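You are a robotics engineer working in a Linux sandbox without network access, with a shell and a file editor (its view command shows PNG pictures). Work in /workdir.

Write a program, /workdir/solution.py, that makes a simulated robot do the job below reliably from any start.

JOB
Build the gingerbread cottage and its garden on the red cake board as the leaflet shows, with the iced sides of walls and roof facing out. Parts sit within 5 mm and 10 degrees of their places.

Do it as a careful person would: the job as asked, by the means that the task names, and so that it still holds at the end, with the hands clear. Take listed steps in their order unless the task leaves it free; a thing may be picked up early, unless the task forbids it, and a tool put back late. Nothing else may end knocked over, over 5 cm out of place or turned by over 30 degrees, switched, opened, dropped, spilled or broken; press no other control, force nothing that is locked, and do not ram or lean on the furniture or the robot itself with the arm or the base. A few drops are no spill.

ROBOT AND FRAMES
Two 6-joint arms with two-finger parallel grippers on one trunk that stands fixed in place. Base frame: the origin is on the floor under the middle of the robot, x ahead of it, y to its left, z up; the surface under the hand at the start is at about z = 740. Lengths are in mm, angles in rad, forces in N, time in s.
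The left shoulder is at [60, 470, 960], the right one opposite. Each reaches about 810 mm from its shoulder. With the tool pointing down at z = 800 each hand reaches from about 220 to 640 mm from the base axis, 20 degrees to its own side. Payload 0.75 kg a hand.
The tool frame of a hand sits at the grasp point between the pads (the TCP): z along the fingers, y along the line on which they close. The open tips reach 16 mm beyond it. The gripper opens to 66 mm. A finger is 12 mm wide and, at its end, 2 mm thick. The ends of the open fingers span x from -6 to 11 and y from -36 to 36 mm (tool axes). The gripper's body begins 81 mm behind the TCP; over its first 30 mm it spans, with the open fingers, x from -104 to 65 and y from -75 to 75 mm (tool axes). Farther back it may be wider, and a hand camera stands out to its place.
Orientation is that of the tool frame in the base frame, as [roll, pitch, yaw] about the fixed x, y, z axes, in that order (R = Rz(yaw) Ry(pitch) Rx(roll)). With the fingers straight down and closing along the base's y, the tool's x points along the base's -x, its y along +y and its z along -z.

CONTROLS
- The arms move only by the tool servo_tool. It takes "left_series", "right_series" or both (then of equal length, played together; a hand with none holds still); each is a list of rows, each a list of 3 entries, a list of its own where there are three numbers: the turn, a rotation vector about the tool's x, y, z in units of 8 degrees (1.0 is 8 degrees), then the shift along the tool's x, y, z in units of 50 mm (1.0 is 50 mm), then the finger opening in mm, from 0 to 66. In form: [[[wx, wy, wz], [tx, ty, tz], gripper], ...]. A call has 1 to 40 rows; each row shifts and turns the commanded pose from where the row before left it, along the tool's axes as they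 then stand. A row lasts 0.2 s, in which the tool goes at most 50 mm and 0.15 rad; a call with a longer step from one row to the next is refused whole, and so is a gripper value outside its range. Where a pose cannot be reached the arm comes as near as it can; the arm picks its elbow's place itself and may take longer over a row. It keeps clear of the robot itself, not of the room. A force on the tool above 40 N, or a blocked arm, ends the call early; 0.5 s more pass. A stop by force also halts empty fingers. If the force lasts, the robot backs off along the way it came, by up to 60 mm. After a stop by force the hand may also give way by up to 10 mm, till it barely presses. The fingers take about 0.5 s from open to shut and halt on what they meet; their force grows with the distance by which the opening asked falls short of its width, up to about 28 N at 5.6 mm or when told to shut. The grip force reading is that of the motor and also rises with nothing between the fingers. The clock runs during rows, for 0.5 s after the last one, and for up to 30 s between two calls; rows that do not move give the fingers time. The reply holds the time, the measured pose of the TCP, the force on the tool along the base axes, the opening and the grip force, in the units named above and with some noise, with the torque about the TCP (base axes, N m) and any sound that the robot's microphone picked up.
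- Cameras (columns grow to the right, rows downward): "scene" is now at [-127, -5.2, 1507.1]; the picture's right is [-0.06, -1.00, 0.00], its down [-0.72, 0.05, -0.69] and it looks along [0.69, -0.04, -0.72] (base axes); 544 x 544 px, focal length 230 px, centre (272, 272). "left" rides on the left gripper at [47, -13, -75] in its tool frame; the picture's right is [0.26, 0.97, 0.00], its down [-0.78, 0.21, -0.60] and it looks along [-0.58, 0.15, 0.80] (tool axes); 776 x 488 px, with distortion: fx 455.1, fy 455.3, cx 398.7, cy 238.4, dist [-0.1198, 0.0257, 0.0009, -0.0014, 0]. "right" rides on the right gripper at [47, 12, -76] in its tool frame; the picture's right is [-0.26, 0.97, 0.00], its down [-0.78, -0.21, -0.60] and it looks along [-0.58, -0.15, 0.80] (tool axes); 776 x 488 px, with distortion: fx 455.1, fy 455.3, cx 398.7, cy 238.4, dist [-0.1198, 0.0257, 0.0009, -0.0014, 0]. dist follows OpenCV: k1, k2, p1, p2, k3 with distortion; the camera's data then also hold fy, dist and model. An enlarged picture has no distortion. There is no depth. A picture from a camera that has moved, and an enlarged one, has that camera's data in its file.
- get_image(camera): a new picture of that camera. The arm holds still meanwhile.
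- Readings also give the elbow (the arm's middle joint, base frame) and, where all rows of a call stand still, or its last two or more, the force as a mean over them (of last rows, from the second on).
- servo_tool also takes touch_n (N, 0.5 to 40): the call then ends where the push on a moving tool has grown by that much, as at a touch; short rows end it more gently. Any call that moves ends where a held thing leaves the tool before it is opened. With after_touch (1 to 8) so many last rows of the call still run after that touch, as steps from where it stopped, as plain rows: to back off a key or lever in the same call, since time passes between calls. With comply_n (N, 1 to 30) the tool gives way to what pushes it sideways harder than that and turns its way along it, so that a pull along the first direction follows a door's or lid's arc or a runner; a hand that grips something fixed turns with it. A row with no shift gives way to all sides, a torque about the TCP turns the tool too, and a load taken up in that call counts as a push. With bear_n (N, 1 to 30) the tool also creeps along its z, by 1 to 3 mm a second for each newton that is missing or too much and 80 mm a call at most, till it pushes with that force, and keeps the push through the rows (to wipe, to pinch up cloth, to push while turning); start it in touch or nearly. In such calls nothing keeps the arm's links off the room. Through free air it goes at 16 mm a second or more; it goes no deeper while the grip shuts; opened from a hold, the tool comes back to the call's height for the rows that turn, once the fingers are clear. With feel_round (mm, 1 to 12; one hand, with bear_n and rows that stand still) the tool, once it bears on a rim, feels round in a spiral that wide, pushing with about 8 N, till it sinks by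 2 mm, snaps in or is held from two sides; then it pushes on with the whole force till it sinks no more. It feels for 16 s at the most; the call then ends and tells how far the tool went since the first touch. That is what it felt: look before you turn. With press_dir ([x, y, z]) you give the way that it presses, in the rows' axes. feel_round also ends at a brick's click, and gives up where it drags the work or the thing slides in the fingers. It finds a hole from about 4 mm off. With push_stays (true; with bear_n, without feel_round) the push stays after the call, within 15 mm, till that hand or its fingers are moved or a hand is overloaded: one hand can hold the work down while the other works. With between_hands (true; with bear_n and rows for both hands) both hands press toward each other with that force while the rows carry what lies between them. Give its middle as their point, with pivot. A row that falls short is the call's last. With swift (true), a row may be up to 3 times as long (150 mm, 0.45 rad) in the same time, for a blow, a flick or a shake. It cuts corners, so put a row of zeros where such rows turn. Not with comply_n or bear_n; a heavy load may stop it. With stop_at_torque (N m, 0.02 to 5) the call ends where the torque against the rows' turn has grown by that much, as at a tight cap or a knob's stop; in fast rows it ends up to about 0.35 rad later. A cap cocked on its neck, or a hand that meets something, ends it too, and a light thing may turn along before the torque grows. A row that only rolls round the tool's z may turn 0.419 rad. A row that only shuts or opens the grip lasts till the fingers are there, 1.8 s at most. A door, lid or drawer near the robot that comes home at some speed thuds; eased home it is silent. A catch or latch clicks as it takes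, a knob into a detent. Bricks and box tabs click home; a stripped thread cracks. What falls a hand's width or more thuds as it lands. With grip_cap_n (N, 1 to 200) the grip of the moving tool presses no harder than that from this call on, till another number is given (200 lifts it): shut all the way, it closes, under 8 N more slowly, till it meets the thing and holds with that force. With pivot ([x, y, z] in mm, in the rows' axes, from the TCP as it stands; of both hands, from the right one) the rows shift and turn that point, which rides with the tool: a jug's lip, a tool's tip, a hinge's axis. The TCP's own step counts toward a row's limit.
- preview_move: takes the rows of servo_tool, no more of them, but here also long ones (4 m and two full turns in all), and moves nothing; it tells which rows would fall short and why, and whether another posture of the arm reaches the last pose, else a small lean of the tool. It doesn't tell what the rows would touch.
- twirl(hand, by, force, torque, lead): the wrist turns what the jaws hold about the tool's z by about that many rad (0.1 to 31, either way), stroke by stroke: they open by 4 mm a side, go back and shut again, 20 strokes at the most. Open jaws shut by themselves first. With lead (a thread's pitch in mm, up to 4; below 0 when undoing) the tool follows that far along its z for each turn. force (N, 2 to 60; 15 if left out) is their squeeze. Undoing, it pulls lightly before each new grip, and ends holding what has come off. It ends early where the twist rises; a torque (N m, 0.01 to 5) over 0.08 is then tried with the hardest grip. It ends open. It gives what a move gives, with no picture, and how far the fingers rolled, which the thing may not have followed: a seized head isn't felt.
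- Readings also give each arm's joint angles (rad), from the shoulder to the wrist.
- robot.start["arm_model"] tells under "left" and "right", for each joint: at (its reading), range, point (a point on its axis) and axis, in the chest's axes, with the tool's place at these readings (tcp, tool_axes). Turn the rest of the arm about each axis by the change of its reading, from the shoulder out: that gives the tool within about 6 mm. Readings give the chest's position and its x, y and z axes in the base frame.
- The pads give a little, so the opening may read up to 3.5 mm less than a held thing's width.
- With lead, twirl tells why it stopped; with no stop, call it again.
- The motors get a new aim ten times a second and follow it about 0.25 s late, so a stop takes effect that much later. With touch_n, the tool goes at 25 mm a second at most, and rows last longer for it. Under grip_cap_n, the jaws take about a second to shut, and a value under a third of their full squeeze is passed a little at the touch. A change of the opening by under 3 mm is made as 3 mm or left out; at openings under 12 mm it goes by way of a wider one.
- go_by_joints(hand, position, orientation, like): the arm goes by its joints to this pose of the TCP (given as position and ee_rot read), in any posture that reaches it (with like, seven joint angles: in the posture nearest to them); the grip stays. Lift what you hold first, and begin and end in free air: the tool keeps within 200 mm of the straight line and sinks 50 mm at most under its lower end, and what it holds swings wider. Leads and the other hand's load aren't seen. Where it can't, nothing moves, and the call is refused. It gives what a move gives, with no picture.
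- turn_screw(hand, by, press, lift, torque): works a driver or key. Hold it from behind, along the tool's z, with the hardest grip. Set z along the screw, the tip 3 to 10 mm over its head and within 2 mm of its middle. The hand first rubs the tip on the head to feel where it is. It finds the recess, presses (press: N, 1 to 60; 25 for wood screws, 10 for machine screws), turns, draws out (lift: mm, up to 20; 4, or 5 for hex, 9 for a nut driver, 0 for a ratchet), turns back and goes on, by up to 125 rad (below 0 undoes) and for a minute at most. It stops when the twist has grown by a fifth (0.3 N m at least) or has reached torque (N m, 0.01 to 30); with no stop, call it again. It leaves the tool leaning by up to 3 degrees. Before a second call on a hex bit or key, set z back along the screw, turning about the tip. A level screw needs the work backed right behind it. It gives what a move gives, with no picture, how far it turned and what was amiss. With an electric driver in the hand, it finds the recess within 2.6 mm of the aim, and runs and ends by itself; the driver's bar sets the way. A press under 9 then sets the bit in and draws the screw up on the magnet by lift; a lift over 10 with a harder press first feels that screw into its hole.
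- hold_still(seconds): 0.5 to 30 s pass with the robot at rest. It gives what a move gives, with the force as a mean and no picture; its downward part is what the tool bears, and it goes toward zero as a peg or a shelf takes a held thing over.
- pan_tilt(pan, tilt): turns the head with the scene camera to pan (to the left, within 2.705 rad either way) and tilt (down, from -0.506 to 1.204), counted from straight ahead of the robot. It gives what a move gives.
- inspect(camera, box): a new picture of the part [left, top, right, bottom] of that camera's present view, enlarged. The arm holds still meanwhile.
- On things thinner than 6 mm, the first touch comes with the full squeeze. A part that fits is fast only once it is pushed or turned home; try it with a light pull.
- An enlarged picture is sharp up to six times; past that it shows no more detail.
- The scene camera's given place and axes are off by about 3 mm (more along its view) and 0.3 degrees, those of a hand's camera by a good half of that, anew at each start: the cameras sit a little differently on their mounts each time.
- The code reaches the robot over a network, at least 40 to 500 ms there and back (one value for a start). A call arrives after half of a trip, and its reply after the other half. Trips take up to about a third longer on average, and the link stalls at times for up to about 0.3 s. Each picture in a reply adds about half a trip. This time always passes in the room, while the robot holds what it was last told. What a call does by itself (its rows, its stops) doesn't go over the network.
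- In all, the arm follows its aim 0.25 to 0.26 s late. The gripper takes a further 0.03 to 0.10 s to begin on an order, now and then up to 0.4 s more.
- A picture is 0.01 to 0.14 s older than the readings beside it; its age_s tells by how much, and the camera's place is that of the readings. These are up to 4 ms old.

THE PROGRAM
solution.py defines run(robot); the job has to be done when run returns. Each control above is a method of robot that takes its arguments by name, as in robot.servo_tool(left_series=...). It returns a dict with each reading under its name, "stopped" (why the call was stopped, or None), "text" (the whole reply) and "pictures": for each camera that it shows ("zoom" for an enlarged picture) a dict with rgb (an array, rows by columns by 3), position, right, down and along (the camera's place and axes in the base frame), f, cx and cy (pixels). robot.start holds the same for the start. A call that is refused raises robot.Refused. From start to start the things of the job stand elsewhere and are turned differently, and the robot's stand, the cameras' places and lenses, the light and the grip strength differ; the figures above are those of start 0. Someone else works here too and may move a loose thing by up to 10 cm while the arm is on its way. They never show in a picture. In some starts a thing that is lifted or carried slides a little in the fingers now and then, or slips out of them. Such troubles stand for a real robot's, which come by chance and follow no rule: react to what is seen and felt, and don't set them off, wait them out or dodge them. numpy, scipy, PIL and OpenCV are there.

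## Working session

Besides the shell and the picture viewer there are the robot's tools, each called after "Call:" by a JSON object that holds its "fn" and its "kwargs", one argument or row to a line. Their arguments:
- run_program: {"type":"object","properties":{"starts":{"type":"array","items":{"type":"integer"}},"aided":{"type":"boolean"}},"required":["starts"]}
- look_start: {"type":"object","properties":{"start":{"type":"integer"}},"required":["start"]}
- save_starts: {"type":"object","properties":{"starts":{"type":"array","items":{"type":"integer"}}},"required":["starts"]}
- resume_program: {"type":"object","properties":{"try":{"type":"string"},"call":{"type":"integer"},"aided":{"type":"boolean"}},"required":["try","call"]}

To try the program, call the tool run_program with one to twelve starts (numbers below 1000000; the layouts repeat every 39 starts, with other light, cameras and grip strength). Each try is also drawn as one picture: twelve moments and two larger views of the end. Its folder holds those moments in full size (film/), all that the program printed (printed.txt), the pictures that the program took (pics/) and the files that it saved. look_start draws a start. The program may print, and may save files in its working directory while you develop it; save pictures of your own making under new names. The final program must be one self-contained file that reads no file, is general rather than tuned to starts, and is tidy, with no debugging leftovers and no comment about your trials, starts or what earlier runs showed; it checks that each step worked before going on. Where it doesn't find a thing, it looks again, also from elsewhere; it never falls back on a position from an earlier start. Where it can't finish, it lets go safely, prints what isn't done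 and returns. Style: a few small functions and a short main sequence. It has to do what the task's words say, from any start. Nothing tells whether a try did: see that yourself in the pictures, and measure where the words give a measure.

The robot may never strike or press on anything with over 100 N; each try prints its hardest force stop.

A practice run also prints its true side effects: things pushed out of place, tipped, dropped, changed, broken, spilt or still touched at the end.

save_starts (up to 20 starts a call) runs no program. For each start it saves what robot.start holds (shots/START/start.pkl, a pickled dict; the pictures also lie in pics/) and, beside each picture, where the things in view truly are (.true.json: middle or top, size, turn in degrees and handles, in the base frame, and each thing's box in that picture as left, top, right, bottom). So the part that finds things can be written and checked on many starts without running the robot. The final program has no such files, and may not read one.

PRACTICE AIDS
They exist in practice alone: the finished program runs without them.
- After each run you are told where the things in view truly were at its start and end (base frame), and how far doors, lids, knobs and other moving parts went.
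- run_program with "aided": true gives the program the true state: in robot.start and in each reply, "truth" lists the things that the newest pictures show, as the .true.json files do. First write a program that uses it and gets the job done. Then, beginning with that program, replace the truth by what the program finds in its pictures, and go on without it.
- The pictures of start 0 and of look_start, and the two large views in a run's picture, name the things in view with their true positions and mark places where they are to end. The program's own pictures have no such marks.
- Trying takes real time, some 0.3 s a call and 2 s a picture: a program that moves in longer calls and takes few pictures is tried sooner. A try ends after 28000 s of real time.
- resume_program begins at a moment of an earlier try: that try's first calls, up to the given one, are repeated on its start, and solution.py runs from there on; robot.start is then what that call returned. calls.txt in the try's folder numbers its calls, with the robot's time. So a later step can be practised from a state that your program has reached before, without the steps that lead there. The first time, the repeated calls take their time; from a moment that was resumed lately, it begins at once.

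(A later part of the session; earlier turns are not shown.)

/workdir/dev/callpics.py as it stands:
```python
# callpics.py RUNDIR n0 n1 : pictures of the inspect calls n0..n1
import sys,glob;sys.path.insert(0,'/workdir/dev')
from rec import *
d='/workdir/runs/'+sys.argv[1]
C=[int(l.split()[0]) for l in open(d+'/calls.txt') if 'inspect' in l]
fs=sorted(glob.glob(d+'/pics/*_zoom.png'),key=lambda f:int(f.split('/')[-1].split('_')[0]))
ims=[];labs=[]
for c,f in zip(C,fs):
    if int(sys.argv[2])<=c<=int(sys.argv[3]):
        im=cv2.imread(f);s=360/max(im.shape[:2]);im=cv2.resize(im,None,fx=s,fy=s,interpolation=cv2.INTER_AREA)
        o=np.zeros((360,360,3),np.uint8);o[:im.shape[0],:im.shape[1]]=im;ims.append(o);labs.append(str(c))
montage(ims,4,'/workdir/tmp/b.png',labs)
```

View /workdir/tmp/b.png

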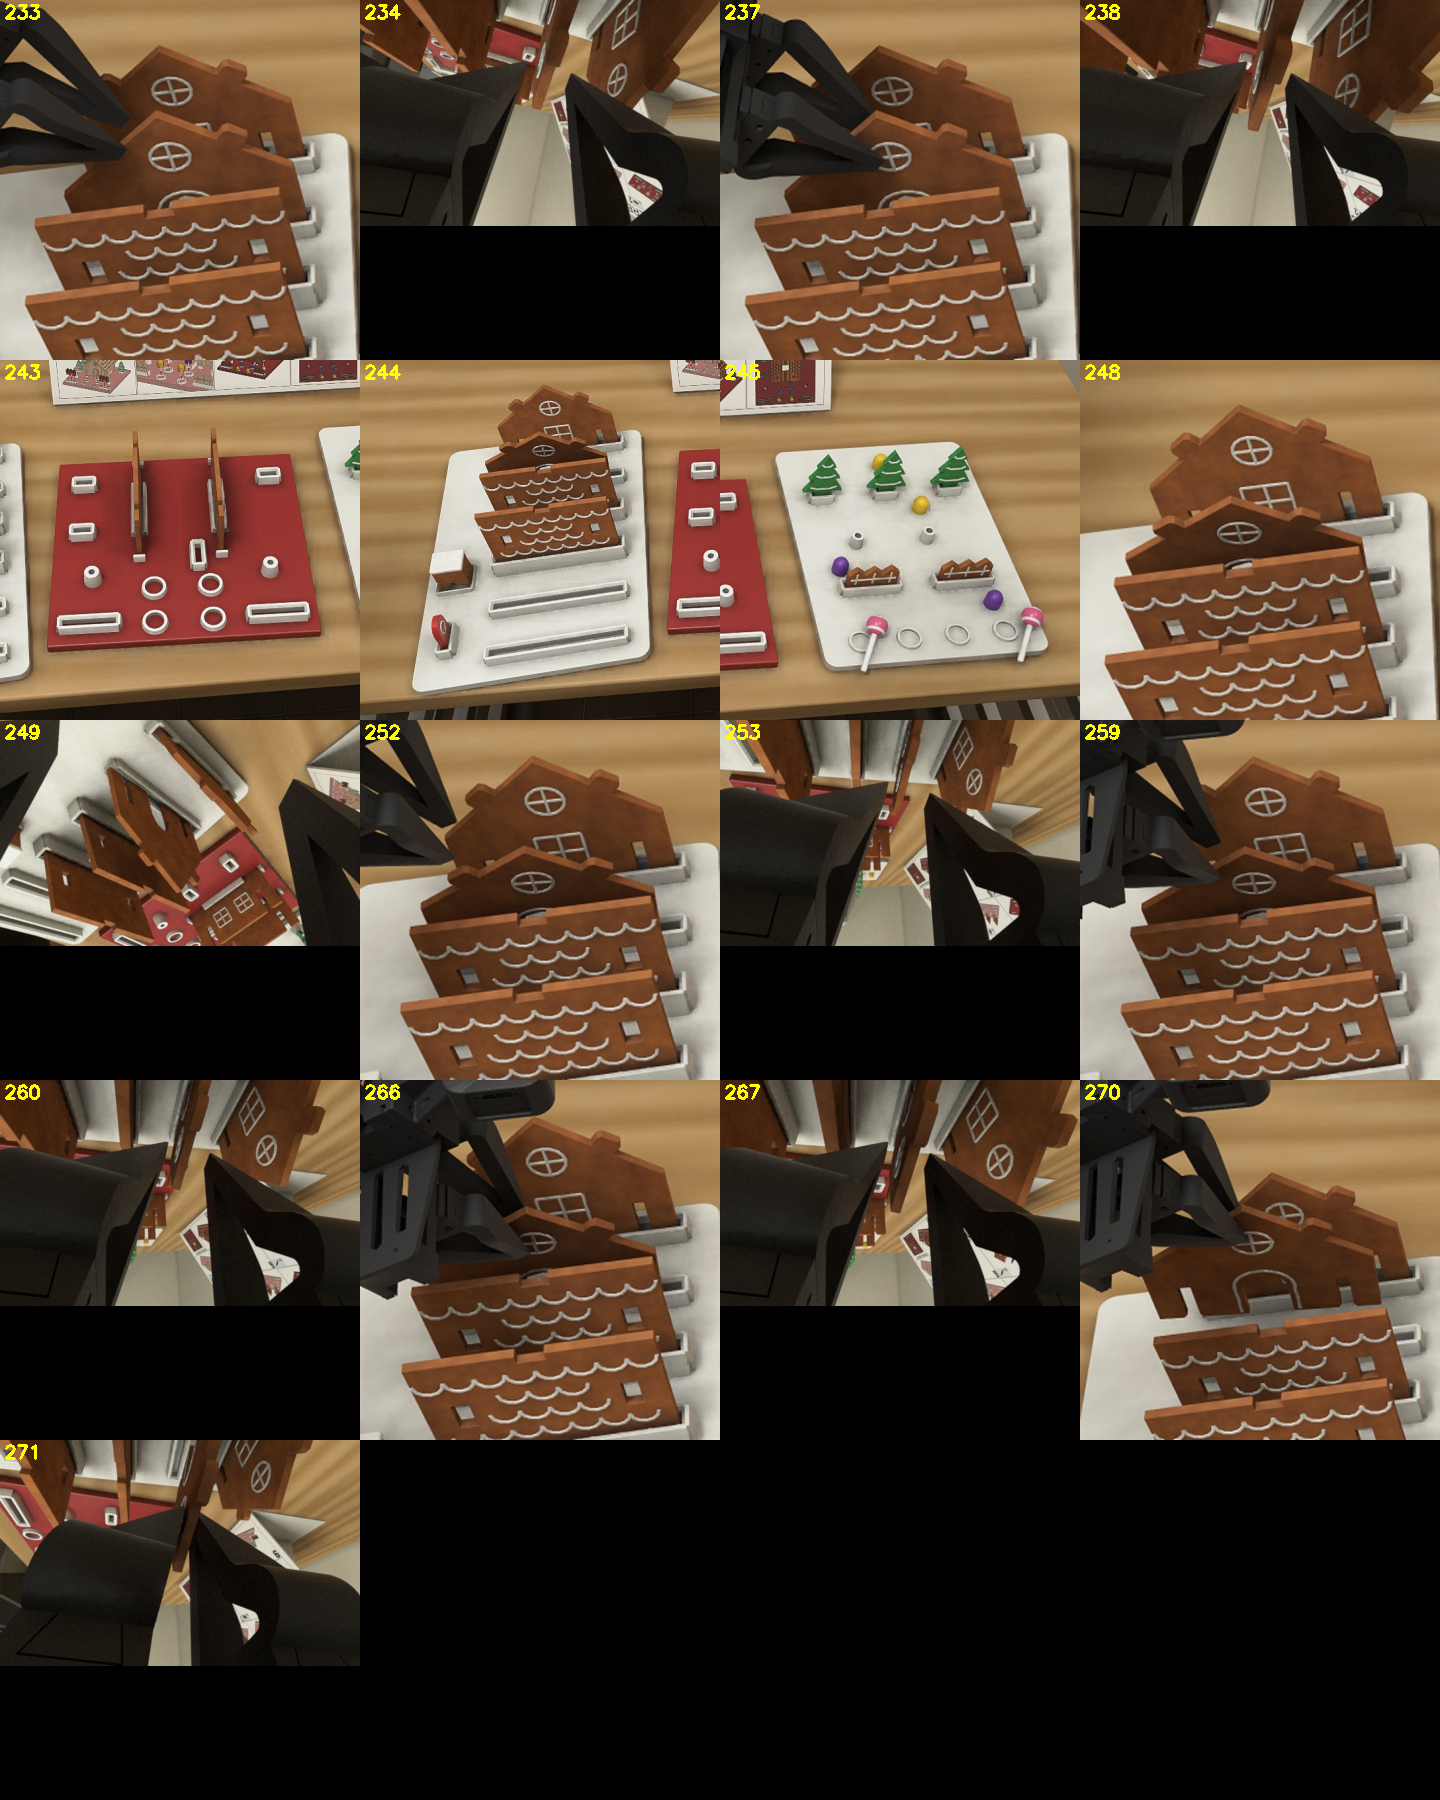

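```bash
cd /workdir && sed -n 1,6p solution.py && grep -n '#' solution.py | cut -c1-170 && grep -n '"""' solution.py | cut -c1-150 | grep -i "start\|trial\|run \|earlier\|layout\|debug" ; grep -n "print(" solution.py; python -m pyflakes solution.py 2>/dev/null | head; python - <<'E'
import random
random.seed(77)
L=[1,3,9,11,14,15,20,24,26,29,32,33,34,36,38]
print([l+39*random.randrange(1000,25000) for l in L])
E
```

```text
"""Builds the gingerbread cottage and its garden on the cake board.

The program keeps a model of every thing on the table and fits it to the camera pictures.
Each part is picked, passed between the hands where needed, steered over its place by sight,
eased in and checked. Lengths are in mm, poses are 4 x 4 matrices.
"""
33:# ---------------------------------------------------------------- poses
95:# ---------------------------------------------------------------- arm kinematics
139:# ---------------------------------------------------------------- shapes
432:# ---------------------------------------------------------------- the model and its pictures
845:# ---------------------------------------------------------------- hands
1031:# ---------------------------------------------------------------- parts and their grasps
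1148:# ---------------------------------------------------------------- planning
1322:# ---------------------------------------------------------------- the table and what is on it
1666:# ---------------------------------------------------------------- skills
668:        """A function that rates many trial steps by the edges that they bring into line."""
687:    """Searches the freedoms of each body in turn, widely at first and then round the best trials."""
1337:    """Parts of one kind, one for each site. Those without a holder to start in have to be found."""
1824:    """Gets a held part from over a site down into it, and starts afresh where it catches."""
1895:        print(f'Setback: {trouble}.')
1912:            print(f'Setback: {trouble}.')
1962:    print(f'The {plate.name} would not slide to its place.')
1983:        return print('The board stays drawn near, since the garden tips when it is pushed back.')
2014:    print('Not in place: ' + ', '.join(missing) + '.' if missing else 'All parts are in their places.')
2025:        print(f'Stopped: {trouble}.')
[361960, 455484, 291144, 346331, 285806, 186045, 412562, 647619, 751985, 820277, 342920, 224907, 749419, 844971, 883895]
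```

Call:
{"fn": "run_program", "kwargs": {
  "starts": [361960,455484,291144,346331,285806,186045,412562,647619,751985,820277,342920,224907],
  "aided": false
}}

```text
start 361960: the program ran to its end; ended at 2351 s after 1569 calls; force stops 0; side effects: none; picture: runs/027_start361960/film.png
truly, at the start (base frame, mm): gingerbread side wall middle [396.0, 198.0, 785.0], turned -96.0 degrees; gingerbread side wall middle [450.0, 192.0, 785.0], turned -96.0 degrees; gingerbread door gable middle [611.0, 174.0, 807.0], turned -96.0 degrees; gingerbread window gable middle [665.0, 168.0, 807.0], turned -96.0 degrees; sugar door middle [434.0, 304.0, 773.0], turned -6.0 degrees; gingerbread roof panel middle [504.0, 186.0, 798.0], turned -96.0 degrees; gingerbread roof panel middle [557.0, 180.0, 798.0], turned -96.0 degrees; gingerbread chimney middle [508.0, 296.0, 771.0], turned -96.0 degrees; tree cookie middle [595.0, -300.0, 788.0], turned -90.0 degrees; tree cookie middle [595.0, -375.0, 788.0], turned -90.0 degrees; tree cookie middle [595.0, -450.0, 788.0], turned -90.0 degrees; lollipop middle [478.0, -243.0, 748.0], turned -54.0 degrees; lollipop middle [372.0, -416.0, 754.0], turned -135.0 degrees; gingerbread fence middle [465.0, -325.0, 770.0], turned -90.0 degrees; gingerbread fence middle [465.0, -425.0, 770.0], turned -90.0 degrees; gumdrop middle [561.0, -299.0, 762.0], turned 107.0 degrees
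truly, at the end (base frame, mm): gingerbread side wall middle [563.0, -36.0, 785.0], turned -179.0 degrees; gingerbread side wall middle [564.0, -127.0, 785.0], turned 1.0 degrees; gingerbread door gable middle [519.0, -82.0, 807.0], turned -89.0 degrees; gingerbread window gable middle [608.0, -81.0, 807.0], turned 91.0 degrees; sugar door middle [495.0, -100.0, 773.0], turned 0.0 degrees; gingerbread roof panel middle [562.0, -44.0, 834.0], turned -179.0 degrees; gingerbread roof panel middle [565.0, -120.0, 834.0], turned 1.0 degrees; gingerbread chimney middle [563.0, -82.0, 875.0], turned -89.0 degrees; tree cookie middle [605.0, -189.0, 788.0], turned -89.0 degrees; tree cookie middle [532.0, 27.0, 788.0], turned -89.0 degrees; tree cookie middle [602.0, 28.0, 788.0], turned -89.0 degrees; lollipop middle [475.0, -176.0, 783.0], turned 67.0 degrees; gingerbread fence middle [417.0, -179.0, 770.0], turned -90.0 degrees; gingerbread fence middle [415.0, 14.0, 770.0], turned -89.0 degrees; gumdrop middle [456.0, -51.0, 762.0], turned -23.0 degrees; gumdrop middle [457.0, -113.0, 762.0], turned 172.0 degrees
Setback: too far for the left arm.
All parts are in their places.

start 455484: the program ran to its end; ended at 2610 s after 1551 calls; force stops 0; side effects: none; picture: runs/027_start455484/film.png
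truly, at the start (base frame, mm): gingerbread side wall middle [340.0, 180.0, 785.0], turned -90.0 degrees; gingerbread side wall middle [394.0, 180.0, 785.0], turned -90.0 degrees; gingerbread door gable middle [556.0, 180.0, 807.0], turned -90.0 degrees; gingerbread window gable middle [610.0, 180.0, 807.0], turned -90.0 degrees; sugar door middle [365.0, 290.0, 773.0], turned 0.0 degrees; gingerbread roof panel middle [448.0, 180.0, 798.0], turned -90.0 degrees; gingerbread roof panel middle [502.0, 180.0, 798.0], turned -90.0 degrees; gingerbread chimney middle [320.0, 282.0, 771.0], turned -6.0 degrees; tree cookie middle [553.0, -298.0, 788.0], turned -92.0 degrees; tree cookie middle [550.0, -373.0, 788.0], turned -92.0 degrees; tree cookie middle [547.0, -448.0, 788.0], turned -92.0 degrees; lollipop middle [458.0, -283.0, 759.0], turned 60.0 degrees; lollipop middle [334.0, -370.0, 757.0], turned -125.0 degrees; gingerbread fence middle [422.0, -318.0, 770.0], turned -92.0 degrees; gingerbread fence middle [418.0, -418.0, 770.0], turned -92.0 degrees; gumdrop middle [393.0, -259.0, 762.0], turned 133.0 degrees
truly, at the end (base frame, mm): gingerbread side wall middle [493.0, -29.0, 785.0], turned 179.0 degrees; gingerbread side wall middle [491.0, -119.0, 785.0], turned -1.0 degrees; gingerbread door gable middle [447.0, -73.0, 807.0], turned -91.0 degrees; gingerbread window gable middle [536.0, -74.0, 807.0], turned 89.0 degrees; sugar door middle [423.0, -91.0, 773.0], turned -1.0 degrees; gingerbread roof panel middle [494.0, -35.0, 834.0], turned 179.0 degrees; gingerbread roof panel middle [490.0, -111.0, 834.0], turned -1.0 degrees; gingerbread chimney middle [492.0, -74.0, 876.0], turned -91.0 degrees; tree cookie middle [530.0, -182.0, 788.0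], turned -92.0 degrees; tree cookie middle [464.0, 34.0, 788.0], turned -92.0 degrees; tree cookie middle [535.0, 33.0, 788.0], turned -90.0 degrees; lollipop middle [398.0, -167.0, 783.0], turned -142.0 degrees; lollipop middle [402.0, 23.0, 783.0], turned 87.0 degrees; gingerbread fence middle [343.0, -168.0, 770.0], turned -91.0 degrees; gingerbread fence middle [347.0, 26.0, 770.0], turned -91.0 degrees; gumdrop middle [387.0, -42.0, 762.0], turned 53.0 degrees
Setback: the fingers missed the chimney.
All parts are in their places.

start 291144: the program ran to its end; ended at 1757 s after 1264 calls; force stops 0; side effects: none; picture: runs/027_start291144/film.png
truly, at the start (base frame, mm): gingerbread side wall middle [290.0, 324.0, 785.0], turned -87.0 degrees; gingerbread side wall middle [344.0, 327.0, 785.0], turned -87.0 degrees; gingerbread door gable middle [506.0, 336.0, 807.0], turned -87.0 degrees; gingerbread window gable middle [560.0, 339.0, 807.0], turned -87.0 degrees; sugar door middle [309.0, 435.0, 773.0], turned 3.0 degrees; gingerbread roof panel middle [398.0, 330.0, 798.0], turned -87.0 degrees; gingerbread roof panel middle [452.0, 333.0, 798.0], turned -87.0 degrees; gingerbread chimney middle [384.0, 439.0, 771.0], turned -87.0 degrees; tree cookie middle [495.0, -150.0, 788.0], turned -90.0 degrees; tree cookie middle [495.0, -225.0, 788.0], turned -90.0 degrees; tree cookie middle [495.0, -300.0, 788.0], turned -90.0 degrees; lollipop middle [437.0, -146.0, 759.0], turned -72.0 degrees; lollipop middle [578.0, -212.0, 771.0], turned -63.0 degrees; gingerbread fence middle [365.0, -175.0, 770.0], turned -90.0 degrees; gingerbread fence middle [365.0, -275.0, 770.0], turned -90.0 degrees; gumdrop middle [389.0, -121.0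, 762.0], turned -86.0 degrees
truly, at the end (base frame, mm): gingerbread side wall middle [481.0, 109.0, 785.0], turned -179.0 degrees; gingerbread side wall middle [481.0, 19.0, 785.0], turned 0.0 degrees; gingerbread door gable middle [436.0, 64.0, 807.0], turned -90.0 degrees; gingerbread window gable middle [525.0, 64.0, 807.0], turned 90.0 degrees; sugar door middle [412.0, 45.0, 773.0], turned -180.0 degrees; gingerbread roof panel middle [480.0, 102.0, 834.0], turned -180.0 degrees; gingerbread roof panel middle [480.0, 26.0, 835.0], turned 0.0 degrees; gingerbread chimney middle [482.0, 64.0, 876.0], turned 90.0 degrees; tree cookie middle [521.0, -43.0, 788.0], turned -91.0 degrees; tree cookie middle [450.0, 172.0, 788.0], turned -91.0 degrees; tree cookie middle [520.0, 172.0, 788.0], turned -91.0 degrees; lollipop middle [389.0, 158.0, 783.0], turned 132.0 degrees; lollipop middle [389.0, -31.0, 783.0], turned -79.0 degrees; gingerbread fence middle [333.0, -33.0, 770.0], turned 90.0 degrees; gingerbread fence middle [332.0, 162.0, 770.0], turned 90.0 degrees; gumdrop middle [374.0, 35.0, 762.0], turned 135.0 degrees
All parts are in their places.

start 346331: the program ran to its end; ended at 2176 s after 1479 calls; force stops 0; side effects: none; picture: runs/027_start346331/film.png
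truly, at the start (base frame, mm): gingerbread side wall middle [299.0, 134.0, 785.0], turned -93.0 degrees; gingerbread side wall middle [353.0, 132.0, 785.0], turned -93.0 degrees; gingerbread door gable middle [514.0, 125.0, 807.0], turned -93.0 degrees; gingerbread window gable middle [568.0, 122.0, 807.0], turned -93.0 degrees; sugar door middle [329.0, 243.0, 773.0], turned -3.0 degrees; gingerbread roof panel middle [406.0, 129.0, 798.0], turned -93.0 degrees; gingerbread roof panel middle [460.0, 127.0, 798.0], turned -93.0 degrees; gingerbread chimney middle [404.0, 240.0, 771.0], turned -93.0 degrees; tree cookie middle [495.0, -350.0, 788.0], turned -90.0 degrees; tree cookie middle [495.0, -425.0, 788.0], turned -90.0 degrees; tree cookie middle [495.0, -500.0, 788.0], turned -90.0 degrees; lollipop middle [272.0, -409.0, 754.0], turned -109.0 degrees; lollipop middle [555.0, -497.0, 759.0], turned -126.0 degrees; gingerbread fence middle [365.0, -375.0, 770.0], turned -90.0 degrees; gingerbread fence middle [365.0, -475.0, 770.0], turned -90.0 degrees; gumdrop middle [463.0, -362.0, 762.0], turned 37.0 degrees
truly, at the end (base frame, mm): gingerbread side wall middle [482.0, -89.0, 785.0], turned -180.0 degrees; gingerbread side wall middle [482.0, -179.0, 785.0], turned -1.0 degrees; gingerbread door gable middle [437.0, -135.0, 807.0], turned -90.0 degrees; gingerbread window gable middle [526.0, -135.0, 807.0], turned 90.0 degrees; sugar door middle [412.0, -153.0, 773.0], turned 0.0 degrees; gingerbread roof panel middle [482.0, -97.0, 834.0], turned -180.0 degrees; gingerbread roof panel middle [482.0, -173.0, 834.0], turned 0.0 degrees; gingerbread chimney middle [481.0, -135.0, 875.0], turned -90.0 degrees; tree cookie middle [521.0, -242.0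, 788.0], turned -90.0 degrees; tree cookie middle [451.0, -27.0, 788.0], turned -90.0 degrees; tree cookie middle [522.0, -27.0, 788.0], turned -90.0 degrees; lollipop middle [389.0, -39.0, 783.0], turned -15.0 degrees; lollipop middle [389.0, -230.0, 783.0], turned 67.0 degrees; gingerbread fence middle [333.0, -231.0, 770.0], turned -90.0 degrees; gingerbread fence middle [333.0, -37.0, 770.0], turned 90.0 degrees; gumdrop middle [374.0, -164.0, 762.0], turned -143.0 degrees
Setback: the yellow gumdrop is not where it was thought to be.
All parts are in their places.

start 285806: the program ran to its end; ended at 2295 s after 1471 calls; force stops 0; side effects: none; picture: runs/027_start285806/film.png
truly, at the start (base frame, mm): gingerbread side wall middle [452.0, 240.0, 785.0], turned -91.0 degrees; gingerbread side wall middle [506.0, 238.0, 785.0], turned -91.0 degrees; gingerbread door gable middle [668.0, 235.0, 807.0], turned -91.0 degrees; gingerbread window gable middle [722.0, 233.0, 807.0], turned -91.0 degrees; sugar door middle [479.0, 349.0, 773.0], turned -1.0 degrees; gingerbread roof panel middle [560.0, 237.0, 798.0], turned -91.0 degrees; gingerbread roof panel middle [614.0, 236.0, 798.0], turned -91.0 degrees; gingerbread chimney middle [554.0, 347.0, 771.0], turned -91.0 degrees; tree cookie middle [630.0, -266.0, 788.0], turned -94.0 degrees; tree cookie middle [625.0, -341.0, 788.0], turned -94.0 degrees; tree cookie middle [620.0, -416.0, 788.0], turned -94.0 degrees; lollipop middle [496.0, -219.0, 757.0], turned 46.0 degrees; lollipop middle [466.0, -455.0, 753.0], turned 97.0 degrees; gingerbread fence middle [498.0, -282.0, 770.0], turned -94.0 degrees; gingerbread fence middle [492.0, -382.0, 770.0], turned -94.0 degrees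; gumdrop middle [595.0, -257.0, 762.0], turned -175.0 degrees
truly, at the end (base frame, mm): gingerbread side wall middle [591.0, 29.0, 785.0], turned -179.0 degrees; gingerbread side wall middle [593.0, -61.0, 785.0], turned 1.0 degrees; gingerbread door gable middle [548.0, -17.0, 807.0], turned -89.0 degrees; gingerbread window gable middle [637.0, -16.0, 807.0], turned 91.0 degrees; sugar door middle [524.0, -35.0, 773.0], turned -179.0 degrees; gingerbread roof panel middle [592.0, 22.0, 834.0], turned -179.0 degrees; gingerbread roof panel middle [592.0, -54.0, 834.0], turned 1.0 degrees; gingerbread chimney middle [591.0, -16.0, 875.0], turned 91.0 degrees; tree cookie middle [634.0, -123.0, 788.0], turned -89.0 degrees; tree cookie middle [560.0, 93.0, 788.0], turned -89.0 degrees; tree cookie middle [630.0, 94.0, 788.0], turned -89.0 degrees; lollipop middle [501.0, 78.0, 783.0], turned 105.0 degrees; lollipop middle [502.0, -111.0, 783.0], turned 100.0 degrees; gingerbread fence middle [445.0, -114.0, 770.0], turned 91.0 degrees; gingerbread fence middle [443.0, 79.0, 770.0], turned -88.0 degrees; gumdrop middle [485.0, 14.0, 762.0], turned 175.0 degrees
Setback: the lollipop is not to be found.
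Setback: stopped in row 11 (right hand): the held thing left the tool; the commanded pose is now the measured one.
All parts are in their places.

start 186045: the program ran to its end; ended at 2214 s after 1509 calls; force stops 0; side effects: none; picture: runs/027_start186045/film.png
truly, at the start (base frame, mm): gingerbread side wall middle [341.0, 173.0, 785.0], turned -88.0 degrees; gingerbread side wall middle [395.0, 175.0, 785.0], turned -88.0 degrees; gingerbread door gable middle [557.0, 182.0, 807.0], turned -88.0 degrees; gingerbread window gable middle [611.0, 184.0, 807.0], turned -88.0 degrees; sugar door middle [362.0, 284.0, 773.0], turned 2.0 degrees; gingerbread roof panel middle [449.0, 178.0, 798.0], turned -88.0 degrees; gingerbread roof panel middle [503.0, 180.0, 798.0], turned -88.0 degrees; gingerbread chimney middle [437.0, 287.0, 771.0], turned -88.0 degrees; tree cookie middle [545.0, -300.0, 788.0], turned -90.0 degrees; tree cookie middle [545.0, -375.0, 788.0], turned -90.0 degrees; tree cookie middle [545.0, -450.0, 788.0], turned -90.0 degrees; lollipop middle [399.0, -257.0, 754.0], turned -30.0 degrees; lollipop middle [580.0, -449.0, 759.0], turned 9.0 degrees; gingerbread fence middle [415.0, -325.0, 770.0], turned -90.0 degrees; gingerbread fence middle [415.0, -425.0, 770.0], turned -90.0 degrees; gumdrop middle [326.0, -309.0, 762.0], turned -135.0 degrees
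truly, at the end (base frame, mm): gingerbread side wall middle [498.0, -30.0, 785.0], turned 178.0 degrees; gingerbread side wall middle [495.0, -120.0, 785.0], turned -3.0 degrees; gingerbread door gable middle [452.0, -73.0, 807.0], turned -93.0 degrees; gingerbread window gable middle [541.0, -77.0, 807.0], turned 88.0 degrees; sugar door middle [426.0, -92.0, 773.0], turned -2.0 degrees; gingerbread roof panel middle [498.0, -37.0, 834.0], turned 177.0 degrees; gingerbread roof panel middle [495.0, -113.0, 834.0], turned -3.0 degrees; gingerbread chimney middle [496.0, -75.0, 875.0], turned -93.0 degrees; tree cookie middle [533.0, -185.0, 788.0], turned -92.0 degrees; tree cookie middle [471.0, 33.0, 788.0], turned -92.0 degrees; tree cookie middle [540.0, 31.0, 788.0], turned -92.0 degrees; lollipop middle [408.0, 23.0, 783.0], turned 101.0 degrees; lollipop middle [401.0, -166.0, 783.0], turned -121.0 degrees; gingerbread fence middle [345.0, -168.0, 770.0], turned -91.0 degrees; gingerbread fence middle [352.0, 27.0, 770.0], turned 88.0 degrees; gumdrop middle [390.0, -42.0, 762.0], turned -11.0 degrees
Setback: the lollipop is not to be found.
Setback: the yellow gumdrop is not where it was thought to be.
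All parts are in their places.

start 412562: the program ran to its end; ended at 2466 s after 1325 calls; force stops 0; side effects: none; picture: runs/027_start412562/film.png
truly, at the start (base frame, mm): gingerbread side wall middle [342.0, 321.0, 785.0], turned -81.0 degrees; gingerbread side wall middle [396.0, 330.0, 785.0], turned -81.0 degrees; gingerbread door gable middle [556.0, 354.0, 807.0], turned -81.0 degrees; gingerbread window gable middle [609.0, 362.0, 807.0], turned -81.0 degrees; sugar door middle [351.0, 434.0, 773.0], turned 9.0 degrees; gingerbread roof panel middle [449.0, 338.0, 798.0], turned -81.0 degrees; gingerbread roof panel middle [503.0, 346.0, 798.0], turned -81.0 degrees; gingerbread chimney middle [425.0, 445.0, 771.0], turned -81.0 degrees; tree cookie middle [551.0, -173.0, 788.0], turned -98.0 degrees; tree cookie middle [540.0, -247.0, 788.0], turned -98.0 degrees; tree cookie middle [529.0, -321.0, 788.0], turned -98.0 degrees; lollipop middle [456.0, -150.0, 759.0], turned 40.0 degrees; lollipop middle [323.0, -284.0, 759.0], turned 156.0 degrees; gingerbread fence middle [418.0, -179.0, 770.0], turned -98.0 degrees; gingerbread fence middle [404.0, -277.0, 770.0], turned -98.0 degrees; gumdrop middle [413.0, -113.0, 762.0], turned -45.0 degrees
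truly, at the end (base frame, mm): gingerbread side wall middle [488.0, 101.0, 785.0], turned -179.0 degrees; gingerbread side wall middle [489.0, 11.0, 785.0], turned 1.0 degrees; gingerbread door gable middle [444.0, 55.0, 807.0], turned -89.0 degrees; gingerbread window gable middle [533.0, 57.0, 807.0], turned 91.0 degrees; sugar door middle [421.0, 36.0, 773.0], turned -179.0 degrees; gingerbread roof panel middle [489.0, 94.0, 834.0], turned -179.0 degrees; gingerbread roof panel middle [490.0, 18.0, 834.0], turned 1.0 degrees; gingerbread chimney middle [489.0, 56.0, 876.0], turned 91.0 degrees; tree cookie middle [531.0, -50.0, 788.0], turned -90.0 degrees; tree cookie middle [457.0, 164.0, 788.0], turned -90.0 degrees; tree cookie middle [527.0, 165.0, 788.0], turned -90.0 degrees; lollipop middle [399.0, -40.0, 783.0], turned 92.0 degrees; lollipop middle [396.0, 149.0, 783.0], turned 160.0 degrees; gingerbread fence middle [343.0, -43.0, 770.0], turned -89.0 degrees; gingerbread fence middle [339.0, 151.0, 770.0], turned 91.0 degrees; gumdrop middle [381.0, 84.0, 762.0], turned -171.0 degrees
All parts are in their places.

start 647619: the program ran to its end; ended at 2301 s after 1616 calls; force stops 0; side effects: none; picture: runs/027_start647619/film.png
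truly, at the start (base frame, mm): gingerbread side wall middle [341.0, 237.0, 785.0], turned -87.0 degrees; gingerbread side wall middle [395.0, 240.0, 785.0], turned -87.0 degrees; gingerbread door gable middle [557.0, 249.0, 807.0], turned -87.0 degrees; gingerbread window gable middle [611.0, 252.0, 807.0], turned -87.0 degrees; sugar door middle [360.0, 349.0, 773.0], turned 3.0 degrees; gingerbread roof panel middle [449.0, 243.0, 798.0], turned -87.0 degrees; gingerbread roof panel middle [503.0, 246.0, 798.0], turned -87.0 degrees; gingerbread chimney middle [435.0, 353.0, 771.0], turned -87.0 degrees; tree cookie middle [553.0, -256.0, 788.0], turned -88.0 degrees; tree cookie middle [556.0, -331.0, 788.0], turned -88.0 degrees; tree cookie middle [558.0, -406.0, 788.0], turned -88.0 degrees; lollipop middle [484.0, -283.0, 783.0], turned -88.0 degrees; lollipop middle [610.0, -424.0, 759.0], turned -120.0 degrees; gingerbread fence middle [424.0, -285.0, 770.0], turned -88.0 degrees; gingerbread fence middle [428.0, -385.0, 770.0], turned -88.0 degrees; gumdrop middle [521.0, -372.0, 762.0], turned 97.0 degrees
truly, at the end (base frame, mm): gingerbread side wall middle [490.0, 28.0, 785.0], turned 180.0 degrees; gingerbread side wall middle [491.0, -62.0, 785.0], turned 0.0 degrees; gingerbread door gable middle [446.0, -15.0, 807.0], turned -90.0 degrees; gingerbread window gable middle [536.0, -16.0, 807.0], turned 90.0 degrees; sugar door middle [421.0, -36.0, 773.0], turned -180.0 degrees; gingerbread roof panel middle [493.0, 22.0, 834.0], turned 180.0 degrees; gingerbread roof panel middle [490.0, -54.0, 835.0], turned 0.0 degrees; gingerbread chimney middle [491.0, -17.0, 875.0], turned 90.0 degrees; tree cookie middle [530.0, -125.0, 788.0], turned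 -90.0 degrees; tree cookie middle [460.0, 91.0, 788.0], turned -91.0 degrees; tree cookie middle [529.0, 91.0, 788.0], turned -91.0 degrees; lollipop middle [399.0, -112.0, 783.0], turned -131.0 degrees; gingerbread fence middle [342.0, -114.0, 770.0], turned 90.0 degrees; gingerbread fence middle [342.0, 80.0, 770.0], turned -90.0 degrees; gumdrop middle [382.0, 13.0, 762.0], turned -153.0 degrees; gumdrop middle [383.0, -47.0, 762.0], turned -28.0 degrees
Setback: the door is not where it was thought to be.
All parts are in their places.

start 751985: the program ran to its end; ended at 2127 s after 1523 calls; force stops 0; side effects: none; picture: runs/027_start751985/film.png
truly, at the start (base frame, mm): gingerbread side wall middle [399.0, 285.0, 785.0], turned -90.0 degrees; gingerbread side wall middle [453.0, 285.0, 785.0], turned -90.0 degrees; gingerbread door gable middle [615.0, 285.0, 807.0], turned -90.0 degrees; gingerbread window gable middle [669.0, 285.0, 807.0], turned -90.0 degrees; sugar door middle [424.0, 395.0, 773.0], turned 0.0 degrees; gingerbread roof panel middle [507.0, 285.0, 798.0], turned -90.0 degrees; gingerbread roof panel middle [561.0, 285.0, 798.0], turned -90.0 degrees; gingerbread chimney middle [499.0, 395.0, 771.0], turned -90.0 degrees; tree cookie middle [584.0, -195.0, 788.0], turned -82.0 degrees; tree cookie middle [594.0, -270.0, 788.0], turned -82.0 degrees; tree cookie middle [605.0, -344.0, 788.0], turned -82.0 degrees; lollipop middle [527.0, -189.0, 759.0], turned 154.0 degrees; lollipop middle [659.0, -361.0, 758.0], turned 169.0 degrees; gingerbread fence middle [459.0, -239.0, 770.0], turned -82.0 degrees; gingerbread fence middle [473.0, -338.0, 770.0], turned -82.0 degrees; gumdrop middle [405.0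, -163.0, 749.0], turned 4.0 degrees
truly, at the end (base frame, mm): gingerbread side wall middle [555.0, 41.0, 785.0], turned 180.0 degrees; gingerbread side wall middle [553.0, -49.0, 785.0], turned -1.0 degrees; gingerbread door gable middle [510.0, -3.0, 807.0], turned -91.0 degrees; gingerbread window gable middle [600.0, -4.0, 807.0], turned 89.0 degrees; sugar door middle [486.0, -22.0, 773.0], turned 180.0 degrees; gingerbread roof panel middle [556.0, 34.0, 834.0], turned 180.0 degrees; gingerbread roof panel middle [554.0, -41.0, 834.0], turned 0.0 degrees; gingerbread chimney middle [554.0, -4.0, 874.0], turned 90.0 degrees; tree cookie middle [592.0, -113.0, 788.0], turned -91.0 degrees; tree cookie middle [526.0, 105.0, 788.0], turned -90.0 degrees; tree cookie middle [596.0, 103.0, 788.0], turned -91.0 degrees; lollipop middle [465.0, 93.0, 783.0], turned 103.0 degrees; lollipop middle [460.0, -96.0, 783.0], turned -120.0 degrees; gingerbread fence middle [405.0, -98.0, 770.0], turned -92.0 degrees; gingerbread fence middle [408.0, 96.0, 770.0], turned 90.0 degrees; gumdrop middle [449.0, 28.0, 762.0], turned -32.0 degrees
All parts are in their places.

start 820277: the program ran to its end; ended at 2146 s after 1495 calls; force stops 0; side effects: none; picture: runs/027_start820277/film.png
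truly, at the start (base frame, mm): gingerbread side wall middle [390.0, 222.0, 785.0], turned -87.0 degrees; gingerbread side wall middle [444.0, 225.0, 785.0], turned -87.0 degrees; gingerbread door gable middle [606.0, 233.0, 807.0], turned -87.0 degrees; gingerbread window gable middle [660.0, 235.0, 807.0], turned -87.0 degrees; sugar door middle [410.0, 333.0, 773.0], turned 3.0 degrees; gingerbread roof panel middle [498.0, 228.0, 798.0], turned -87.0 degrees; gingerbread roof panel middle [552.0, 230.0, 798.0], turned -87.0 degrees; gingerbread chimney middle [485.0, 337.0, 771.0], turned -87.0 degrees; tree cookie middle [595.0, -250.0, 788.0], turned -90.0 degrees; tree cookie middle [595.0, -325.0, 788.0], turned -90.0 degrees; tree cookie middle [595.0, -400.0, 788.0], turned -90.0 degrees; lollipop middle [437.0, -283.0, 760.0], turned -27.0 degrees; lollipop middle [549.0, -397.0, 759.0], turned 3.0 degrees; gingerbread fence middle [465.0, -275.0, 770.0], turned -90.0 degrees; gingerbread fence middle [465.0, -375.0, 770.0], turned -90.0 degrees; gumdrop middle [506.0, -193.0, 750.0], turned -25.0 degrees
truly, at the end (base frame, mm): gingerbread side wall middle [540.0, 32.0, 785.0], turned -177.0 degrees; gingerbread side wall middle [545.0, -58.0, 785.0], turned 3.0 degrees; gingerbread door gable middle [496.0, -15.0, 807.0], turned -87.0 degrees; gingerbread window gable middle [586.0, -11.0, 807.0], turned 93.0 degrees; sugar door middle [475.0, -36.0, 773.0], turned -177.0 degrees; gingerbread roof panel middle [539.0, 25.0, 834.0], turned -177.0 degrees; gingerbread roof panel middle [543.0, -51.0, 834.0], turned 3.0 degrees; gingerbread chimney middle [541.0, -13.0, 875.0], turned 93.0 degrees; tree cookie middle [588.0, -119.0, 788.0], turned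 -87.0 degrees; tree cookie middle [506.0, 93.0, 788.0], turned -87.0 degrees; tree cookie middle [576.0, 97.0, 788.0], turned -87.0 degrees; lollipop middle [445.0, 77.0, 783.0], turned -52.0 degrees; lollipop middle [456.0, -113.0, 783.0], turned -152.0 degrees; gingerbread fence middle [400.0, -118.0, 770.0], turned 92.0 degrees; gingerbread fence middle [389.0, 75.0, 770.0], turned 94.0 degrees; gumdrop middle [437.0, -49.0, 762.0], turned -98.0 degrees
All parts are in their places.

start 342920: the program ran to its end; ended at 2670 s after 1661 calls; force stops 0; side effects: none; picture: runs/027_start342920/film.png
truly, at the start (base frame, mm): gingerbread side wall middle [390.0, 280.0, 785.0], turned -90.0 degrees; gingerbread side wall middle [444.0, 280.0, 785.0], turned -90.0 degrees; gingerbread door gable middle [606.0, 280.0, 807.0], turned -90.0 degrees; gingerbread window gable middle [660.0, 280.0, 807.0], turned -90.0 degrees; sugar door middle [415.0, 390.0, 773.0], turned 0.0 degrees; gingerbread roof panel middle [498.0, 280.0, 798.0], turned -90.0 degrees; gingerbread roof panel middle [552.0, 280.0, 798.0], turned -90.0 degrees; gingerbread chimney middle [490.0, 390.0, 771.0], turned -90.0 degrees; tree cookie middle [586.0, -196.0, 788.0], turned -85.0 degrees; tree cookie middle [593.0, -271.0, 788.0], turned -85.0 degrees; tree cookie middle [599.0, -345.0, 788.0], turned -85.0 degrees; lollipop middle [484.0, -193.0, 759.0], turned -13.0 degrees; lollipop middle [541.0, -294.0, 759.0], turned 91.0 degrees; gingerbread fence middle [459.0, -232.0, 770.0], turned -85.0 degrees; gingerbread fence middle [468.0, -332.0, 770.0], turned -85.0 degrees; gumdrop middle [555.0, -191.0, 762.0], turned -92.0 degrees
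truly, at the end (base frame, mm): gingerbread side wall middle [552.0, 42.0, 785.0], turned 178.0 degrees; gingerbread side wall middle [549.0, -49.0, 785.0], turned -2.0 degrees; gingerbread door gable middle [506.0, -2.0, 807.0], turned -92.0 degrees; gingerbread window gable middle [595.0, -4.0, 807.0], turned 88.0 degrees; sugar door middle [482.0, -21.0, 773.0], turned 179.0 degrees; gingerbread roof panel middle [551.0, 35.0, 834.0], turned 179.0 degrees; gingerbread roof panel middle [549.0, -41.0, 835.0], turned -1.0 degrees; gingerbread chimney middle [549.0, -4.0, 875.0], turned 89.0 degrees; tree cookie middle [587.0, -113.0, 788.0], turned -92.0 degrees; tree cookie middle [524.0, 105.0, 788.0], turned -92.0 degrees; tree cookie middle [594.0, 103.0, 788.0], turned -92.0 degrees; lollipop middle [462.0, 92.0, 783.0], turned 146.0 degrees; lollipop middle [456.0, -96.0, 783.0], turned -142.0 degrees; gingerbread fence middle [400.0, -96.0, 770.0], turned -93.0 degrees; gingerbread fence middle [406.0, 98.0, 770.0], turned -91.0 degrees; gumdrop middle [444.0, -30.0, 762.0], turned -78.0 degrees
All parts are in their places.

start 224907: the program ran to its end; ended at 3078 s after 1731 calls; force stops 0; side effects: none; picture: runs/027_start224907/film.png
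truly, at the start (base frame, mm): gingerbread side wall middle [340.0, 180.0, 785.0], turned -90.0 degrees; gingerbread side wall middle [394.0, 180.0, 785.0], turned -90.0 degrees; gingerbread door gable middle [556.0, 180.0, 807.0], turned -90.0 degrees; gingerbread window gable middle [610.0, 180.0, 807.0], turned -90.0 degrees; sugar door middle [365.0, 290.0, 773.0], turned 0.0 degrees; gingerbread roof panel middle [448.0, 180.0, 798.0], turned -90.0 degrees; gingerbread roof panel middle [502.0, 180.0, 798.0], turned -90.0 degrees; gingerbread chimney middle [419.0, 291.0, 771.0], turned -172.0 degrees; tree cookie middle [545.0, -300.0, 788.0], turned -90.0 degrees; tree cookie middle [545.0, -375.0, 788.0], turned -90.0 degrees; tree cookie middle [545.0, -450.0, 788.0], turned -90.0 degrees; lollipop middle [518.0, -301.0, 759.0], turned -163.0 degrees; lollipop middle [412.0, -477.0, 759.0], turned -89.0 degrees; gingerbread fence middle [415.0, -325.0, 770.0], turned -90.0 degrees; gingerbread fence middle [415.0, -425.0, 770.0], turned -90.0 degrees; gumdrop middle [331.0, -263.0, 762.0], turned -136.0 degrees
truly, at the end (base frame, mm): gingerbread side wall middle [489.0, -32.0, 785.0], turned 179.0 degrees; gingerbread side wall middle [487.0, -121.0, 785.0], turned -2.0 degrees; gingerbread door gable middle [443.0, -75.0, 807.0], turned -91.0 degrees; gingerbread window gable middle [534.0, -79.0, 807.0], turned 89.0 degrees; sugar door middle [418.0, -95.0, 773.0], turned -2.0 degrees; gingerbread roof panel middle [488.0, -28.0, 832.0], turned -168.0 degrees; gingerbread roof panel middle [489.0, -115.0, 834.0], turned -3.0 degrees; gingerbread chimney middle [500.0, -62.0, 870.0], turned -77.0 degrees; tree cookie middle [525.0, -187.0, 788.0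], turned -92.0 degrees; tree cookie middle [461.0, 31.0, 788.0], turned -93.0 degrees; tree cookie middle [531.0, 29.0, 788.0], turned -92.0 degrees; lollipop middle [394.0, -170.0, 783.0], turned -136.0 degrees; lollipop middle [399.0, 20.0, 783.0], turned 116.0 degrees; gingerbread fence middle [338.0, -170.0, 770.0], turned 88.0 degrees; gingerbread fence middle [343.0, 24.0, 770.0], turned 89.0 degrees; gumdrop middle [382.0, -45.0, 762.0], turned -58.0 degrees
Setback: the purple gumdrop is not to be found.
Setback: the lollipop has caught on its way in.
Setback: the purple gumdrop is not to be found.
Setback: the purple gumdrop is not to be found.
Setback: the purple gumdrop is not to be found.
Setback: the purple gumdrop is not to be found.
Setback: the purple gumdrop is not to be found.
Setback: the purple gumdrop is not to be found.
Setback: the purple gumdrop is not to be found.
Setback: the purple gumdrop is not to be found.
Setback: the purple gumdrop is not to be found.
Setback: the purple gumdrop is not to be found.
Setback: the purple gumdrop is not to be found.
Stopped: the purple gumdrop could not be set in its place.
Not in place: purple gumdrop, yellow gumdrop, yellow gumdrop.
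```

```bash
cd /workdir && cat > dev/seq.py <<'E'
import sys
L=[l.split() for l in open('/workdir/runs/'+sys.argv[1]+'/calls.txt')]
t0=0;out=[];run=0
for n,t,_,k in L:
    t=float(t)
    if int(sys.argv[2])<=int(n)<=int(sys.argv[3]):
        if k=='inspect': run+=1
        else:
            if run: out.append(f'i{run}');run=0
            out.append(f'[{n}:{t-t0:.1f}]')
    t0=t
print(' '.join(out))
E
python dev/seq.py 027_start224907 700 1731; python dev/callpics.py 027_start224907 1 26
```

```text
i3 [703:3.1] i3 [707:3.0] [708:3.0] i4 [713:5.9] [714:6.0] i5 [720:8.7] i2 [723:2.6] [724:1.4] i2 [727:2.7] [728:1.3] [729:1.3] [730:1.1] [731:1.3] i2 [734:3.0] [735:2.8] i2 [738:11.2] [739:5.2] [740:7.1] i3 [744:3.0] [745:1.5] i3 [749:2.0] [750:1.2] i3 [754:3.3] i3 [758:2.0] [759:3.1] i5 [765:11.6] [766:3.4] [767:2.7] [768:9.1] [769:1.0] i2 [772:2.8] [773:1.5] i2 [776:2.6] [777:1.2] [778:1.2] [779:1.3] i2 [782:3.0] [783:2.8] i2 [786:10.3] [787:3.8] [788:2.1] [789:7.5] i3 [793:2.5] [794:1.5] i3 [798:2.5] [799:1.3] i3 [803:3.2] i3 [807:1.9] [808:2.8] i5 [814:7.6] [815:7.5] i4 [820:3.2] [821:3.5] i2 [824:2.7] [825:1.4] i2 [828:2.4] [829:1.2] i2 [832:2.9] [833:2.6] i2 [836:5.9] [837:6.1] i3 [841:2.4] [842:1.4] [843:1.2] [844:1.6] [845:1.8] i3 [849:2.1] [850:1.4] i3 [854:3.2] i3 [858:2.0] [859:3.2] i4 [864:5.7] [865:5.6] i1 [867:1.4] [868:5.0] i2 [871:3.0] [872:1.7] [873:1.1] [874:1.3] [875:1.2] i2 [878:2.6] [879:1.2] i2 [882:3.2] [883:2.4] [884:1.6] [885:1.2] [886:2.7] [887:3.1] [888:2.2] [889:2.8] [890:2.1] [891:3.3] [892:4.9] i3 [896:4.8] [897:5.3] i2 [900:2.6] [901:1.4] i2 [904:2.8] [905:1.4] [906:1.4] [907:1.2] i2 [910:1.8] [911:1.2] [912:1.3] [913:1.2] i2 [916:3.2] [917:2.9] i2 [920:10.0] i2 [923:2.4] [924:6.1] i3 [928:3.2] [929:2.0] [930:1.3] [931:1.2] [932:1.3] i3 [936:3.0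] i3 [940:1.8] [941:2.8] [942:1.4] [943:3.0] i2 [946:6.6] [947:3.4] [948:2.2] [949:4.9] i3 [953:2.6] [954:1.2] [955:1.4] i3 [959:2.5] i3 [963:3.0] i3 [967:2.5] [968:3.0] i5 [974:8.2] [975:2.7] [976:4.9] i2 [979:2.7] [980:1.4] i2 [983:2.6] [984:1.4] [985:1.2] i2 [988:3.1] [989:2.9] i2 [992:12.0] [993:5.6] i2 [996:7.9] i3 [1000:3.0] [1001:1.6] [1002:1.1] i3 [1006:4.1] [1007:1.4] i3 [1011:1.9] [1012:1.3] [1013:1.4] i3 [1017:1.7] [1018:3.2] [1019:1.4] [1020:3.1] i2 [1023:10.3] [1024:1.0] [1025:8.0] [1026:2.5] [1027:7.1] i3 [1031:3.0] [1032:1.4] [1033:1.3] [1034:1.3] i3 [1038:2.1] [1039:1.4] [1040:1.5] i3 [1044:3.4] i3 [1048:3.3] [1049:3.0] i5 [1055:7.3] [1056:2.9] [1057:9.2] [1058:1.2] i2 [1061:2.5] [1062:1.4] [1063:1.3] [1064:1.2] [1065:1.2] i2 [1068:2.5] [1069:1.5] i2 [1072:2.9] [1073:2.8] i2 [1076:3.0] [1077:2.2] [1078:5.2] i3 [1082:2.7] [1083:1.3] [1084:1.7] [1085:1.4] [1086:1.3] i3 [1090:2.0] [1091:1.1] [1092:1.2] [1093:1.2] i3 [1097:3.1] i3 [1101:2.0] [1102:3.0] i5 [1108:15.2] [1109:1.3] [1110:9.2] [1111:2.4] i2 [1114:2.8] [1115:1.3] [1116:1.2] [1117:1.2] [1118:1.2] i2 [1121:2.4] [1122:1.2] [1123:1.2] [1124:1.2] i2 [1127:3.5] [1128:2.6] i2 [1131:10.0] [1132:1.4] [1133:6.4] i3 [1137:4.0] [1138:1.4] [1139:1.4] [1140:1.2] [1141:1.2] i3 [1145:3.1] [1146:1.2] i3 [1150:3.2] [1151:1.6] [1152:1.5] [1153:1.3] i3 [1157:4.5] i3 [1161:7.0] i3 [1165:6.9] i3 [1169:3.1] [1170:2.4] [1171:1.6] [1172:1.2] i3 [1176:2.5] [1177:1.1] i3 [1181:2.5] i3 [1185:1.9] i3 [1189:3.6] i3 [1193:3.0] i3 [1197:2.0] [1198:3.1] i4 [1203:6.5] [1204:5.8] i5 [1210:13.6] i2 [1213:2.9] [1214:1.6] [1215:1.5] [1216:1.2] [1217:1.2] i2 [1220:2.8] [1221:1.2] [1222:1.4] i2 [1225:3.2] [1226:2.8] i2 [1229:9.0] [1230:5.8] i3 [1234:2.6] [1235:1.4] [1236:1.2] i3 [1240:2.1] i3 [1244:2.0] [1245:1.2] [1246:1.4] [1247:1.6] i3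 [1251:2.0] i3 [1255:3.0] i3 [1259:4.9] i3 [1263:5.7] i3 [1267:2.0] [1268:2.0] [1269:1.4] [1270:1.2] i3 [1274:2.1] [1275:1.5] i3 [1279:1.9] i3 [1283:2.7] i3 [1287:5.0] i3 [1291:5.8] i3 [1295:1.9] [1296:1.8] [1297:1.2] i3 [1301:2.1] [1302:1.6] [1303:1.2] [1304:1.2] i3 [1308:3.0] i3 [1312:5.0] i3 [1316:5.7] i3 [1320:1.9] [1321:2.5] [1322:4.5] i3 [1326:14.5] [1327:9.6] [1328:5.2] [1329:6.4] i3 [1333:2.8] [1334:1.2] [1335:1.4] [1336:1.2] [1337:1.2] i3 [1341:1.9] [1342:1.3] [1343:1.3] [1344:1.3] i3 [1348:2.0] [1349:1.5] [1350:1.4] i3 [1354:2.5] i3 [1358:3.1] i3 [1362:1.9] [1363:2.8] i5 [1369:6.2] [1370:6.5] i4 [1375:6.6] [1376:4.7] i2 [1379:2.8] [1380:1.2] i2 [1383:2.6] [1384:1.2] i2 [1387:1.7] i2 [1390:3.0] [1391:2.5] i2 [1394:9.9] [1395:7.0] i3 [1399:2.5] [1400:1.2] [1401:1.3] [1402:1.3] i3 [1406:2.1] [1407:1.2] [1408:1.2] [1409:1.3] i3 [1413:2.0] [1414:1.4] i3 [1418:3.1] i3 [1422:2.3] i3 [1426:3.5] i3 [1430:3.9] i3 [1434:2.3] [1435:3.2] i5 [1441:6.9] [1442:5.5] i4 [1447:9.4] i2 [1450:2.9] [1451:1.4] i2 [1454:2.8] [1455:1.2] i2 [1458:3.1] [1459:2.8] i2 [1462:8.2] [1463:5.2] i3 [1467:2.6] [1468:1.5] [1469:1.3] [1470:1.2] i3 [1474:1.9] [1475:1.3] [1476:1.2] [1477:1.1] i3 [1481:3.1] i3 [1485:2.2] [1486:3.0] i5 [1492:8.3] [1493:1.4] [1494:8.5] i2 [1497:2.7] [1498:1.4] [1499:1.2] [1500:1.2] [1501:1.2] i2 [1504:2.6] [1505:1.2] [1506:1.2] [1507:1.2] i2 [1510:3.3] [1511:2.6] i2 [1514:5.7] [1515:6.1] i3 [1519:2.1] [1520:1.3] [1521:1.2] [1522:1.4] [1523:1.2] i3 [1527:2.3] [1528:1.5] i3 [1532:2.9] i3 [1536:2.0] [1537:2.9] i4 [1542:5.9] [1543:9.1] i1 [1545:2.3] [1546:5.6] i3 [1550:6.5] [1551:3.7] i3 [1555:4.8] [1556:4.2] i3 [1560:4.5] i1 [1562:5.2] i3 [1566:5.1] [1567:5.8] i3 [1571:6.5] [1572:4.1] i3 [1576:4.4] i1 [1578:8.0] i3 [1582:8.1] [1583:4.1] i3 [1587:5.3] [1588:4.4] i3 [1592:4.7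] i1 [1594:4.3] i3 [1598:4.4] [1599:4.1] i3 [1603:5.1] [1604:4.6] i3 [1608:4.8] i1 [1610:7.0] i3 [1614:7.1] [1615:4.7] i3 [1619:5.7] [1620:4.3] i3 [1624:4.6] i1 [1626:5.6] i3 [1630:5.7] [1631:3.5] i3 [1635:4.4] [1636:4.7] i3 [1640:4.4] i2 [1643:7.3] i1 [1645:9.8] [1646:1.8] i3 [1650:9.7] [1651:1.6] [1652:4.5] i3 [1656:5.5] [1657:4.1] i3 [1661:4.5] i1 [1663:7.1] i3 [1667:7.3] [1668:5.6] i3 [1672:6.7] [1673:5.0] i3 [1677:4.9] i2 [1680:9.5] i1 [1682:7.2] i3 [1686:7.3] [1687:6.4] i3 [1691:7.6] [1692:8.1] i3 [1696:8.4] i1 [1698:4.2] i3 [1702:4.3] [1703:4.6] i3 [1707:5.5] [1708:4.3] i3 [1712:7.4] i2 [1715:10.0] i1 [1717:5.7] i3 [1721:5.8] [1722:5.3] i3 [1726:6.3] [1727:5.8] i3 [1731:6.2]
```

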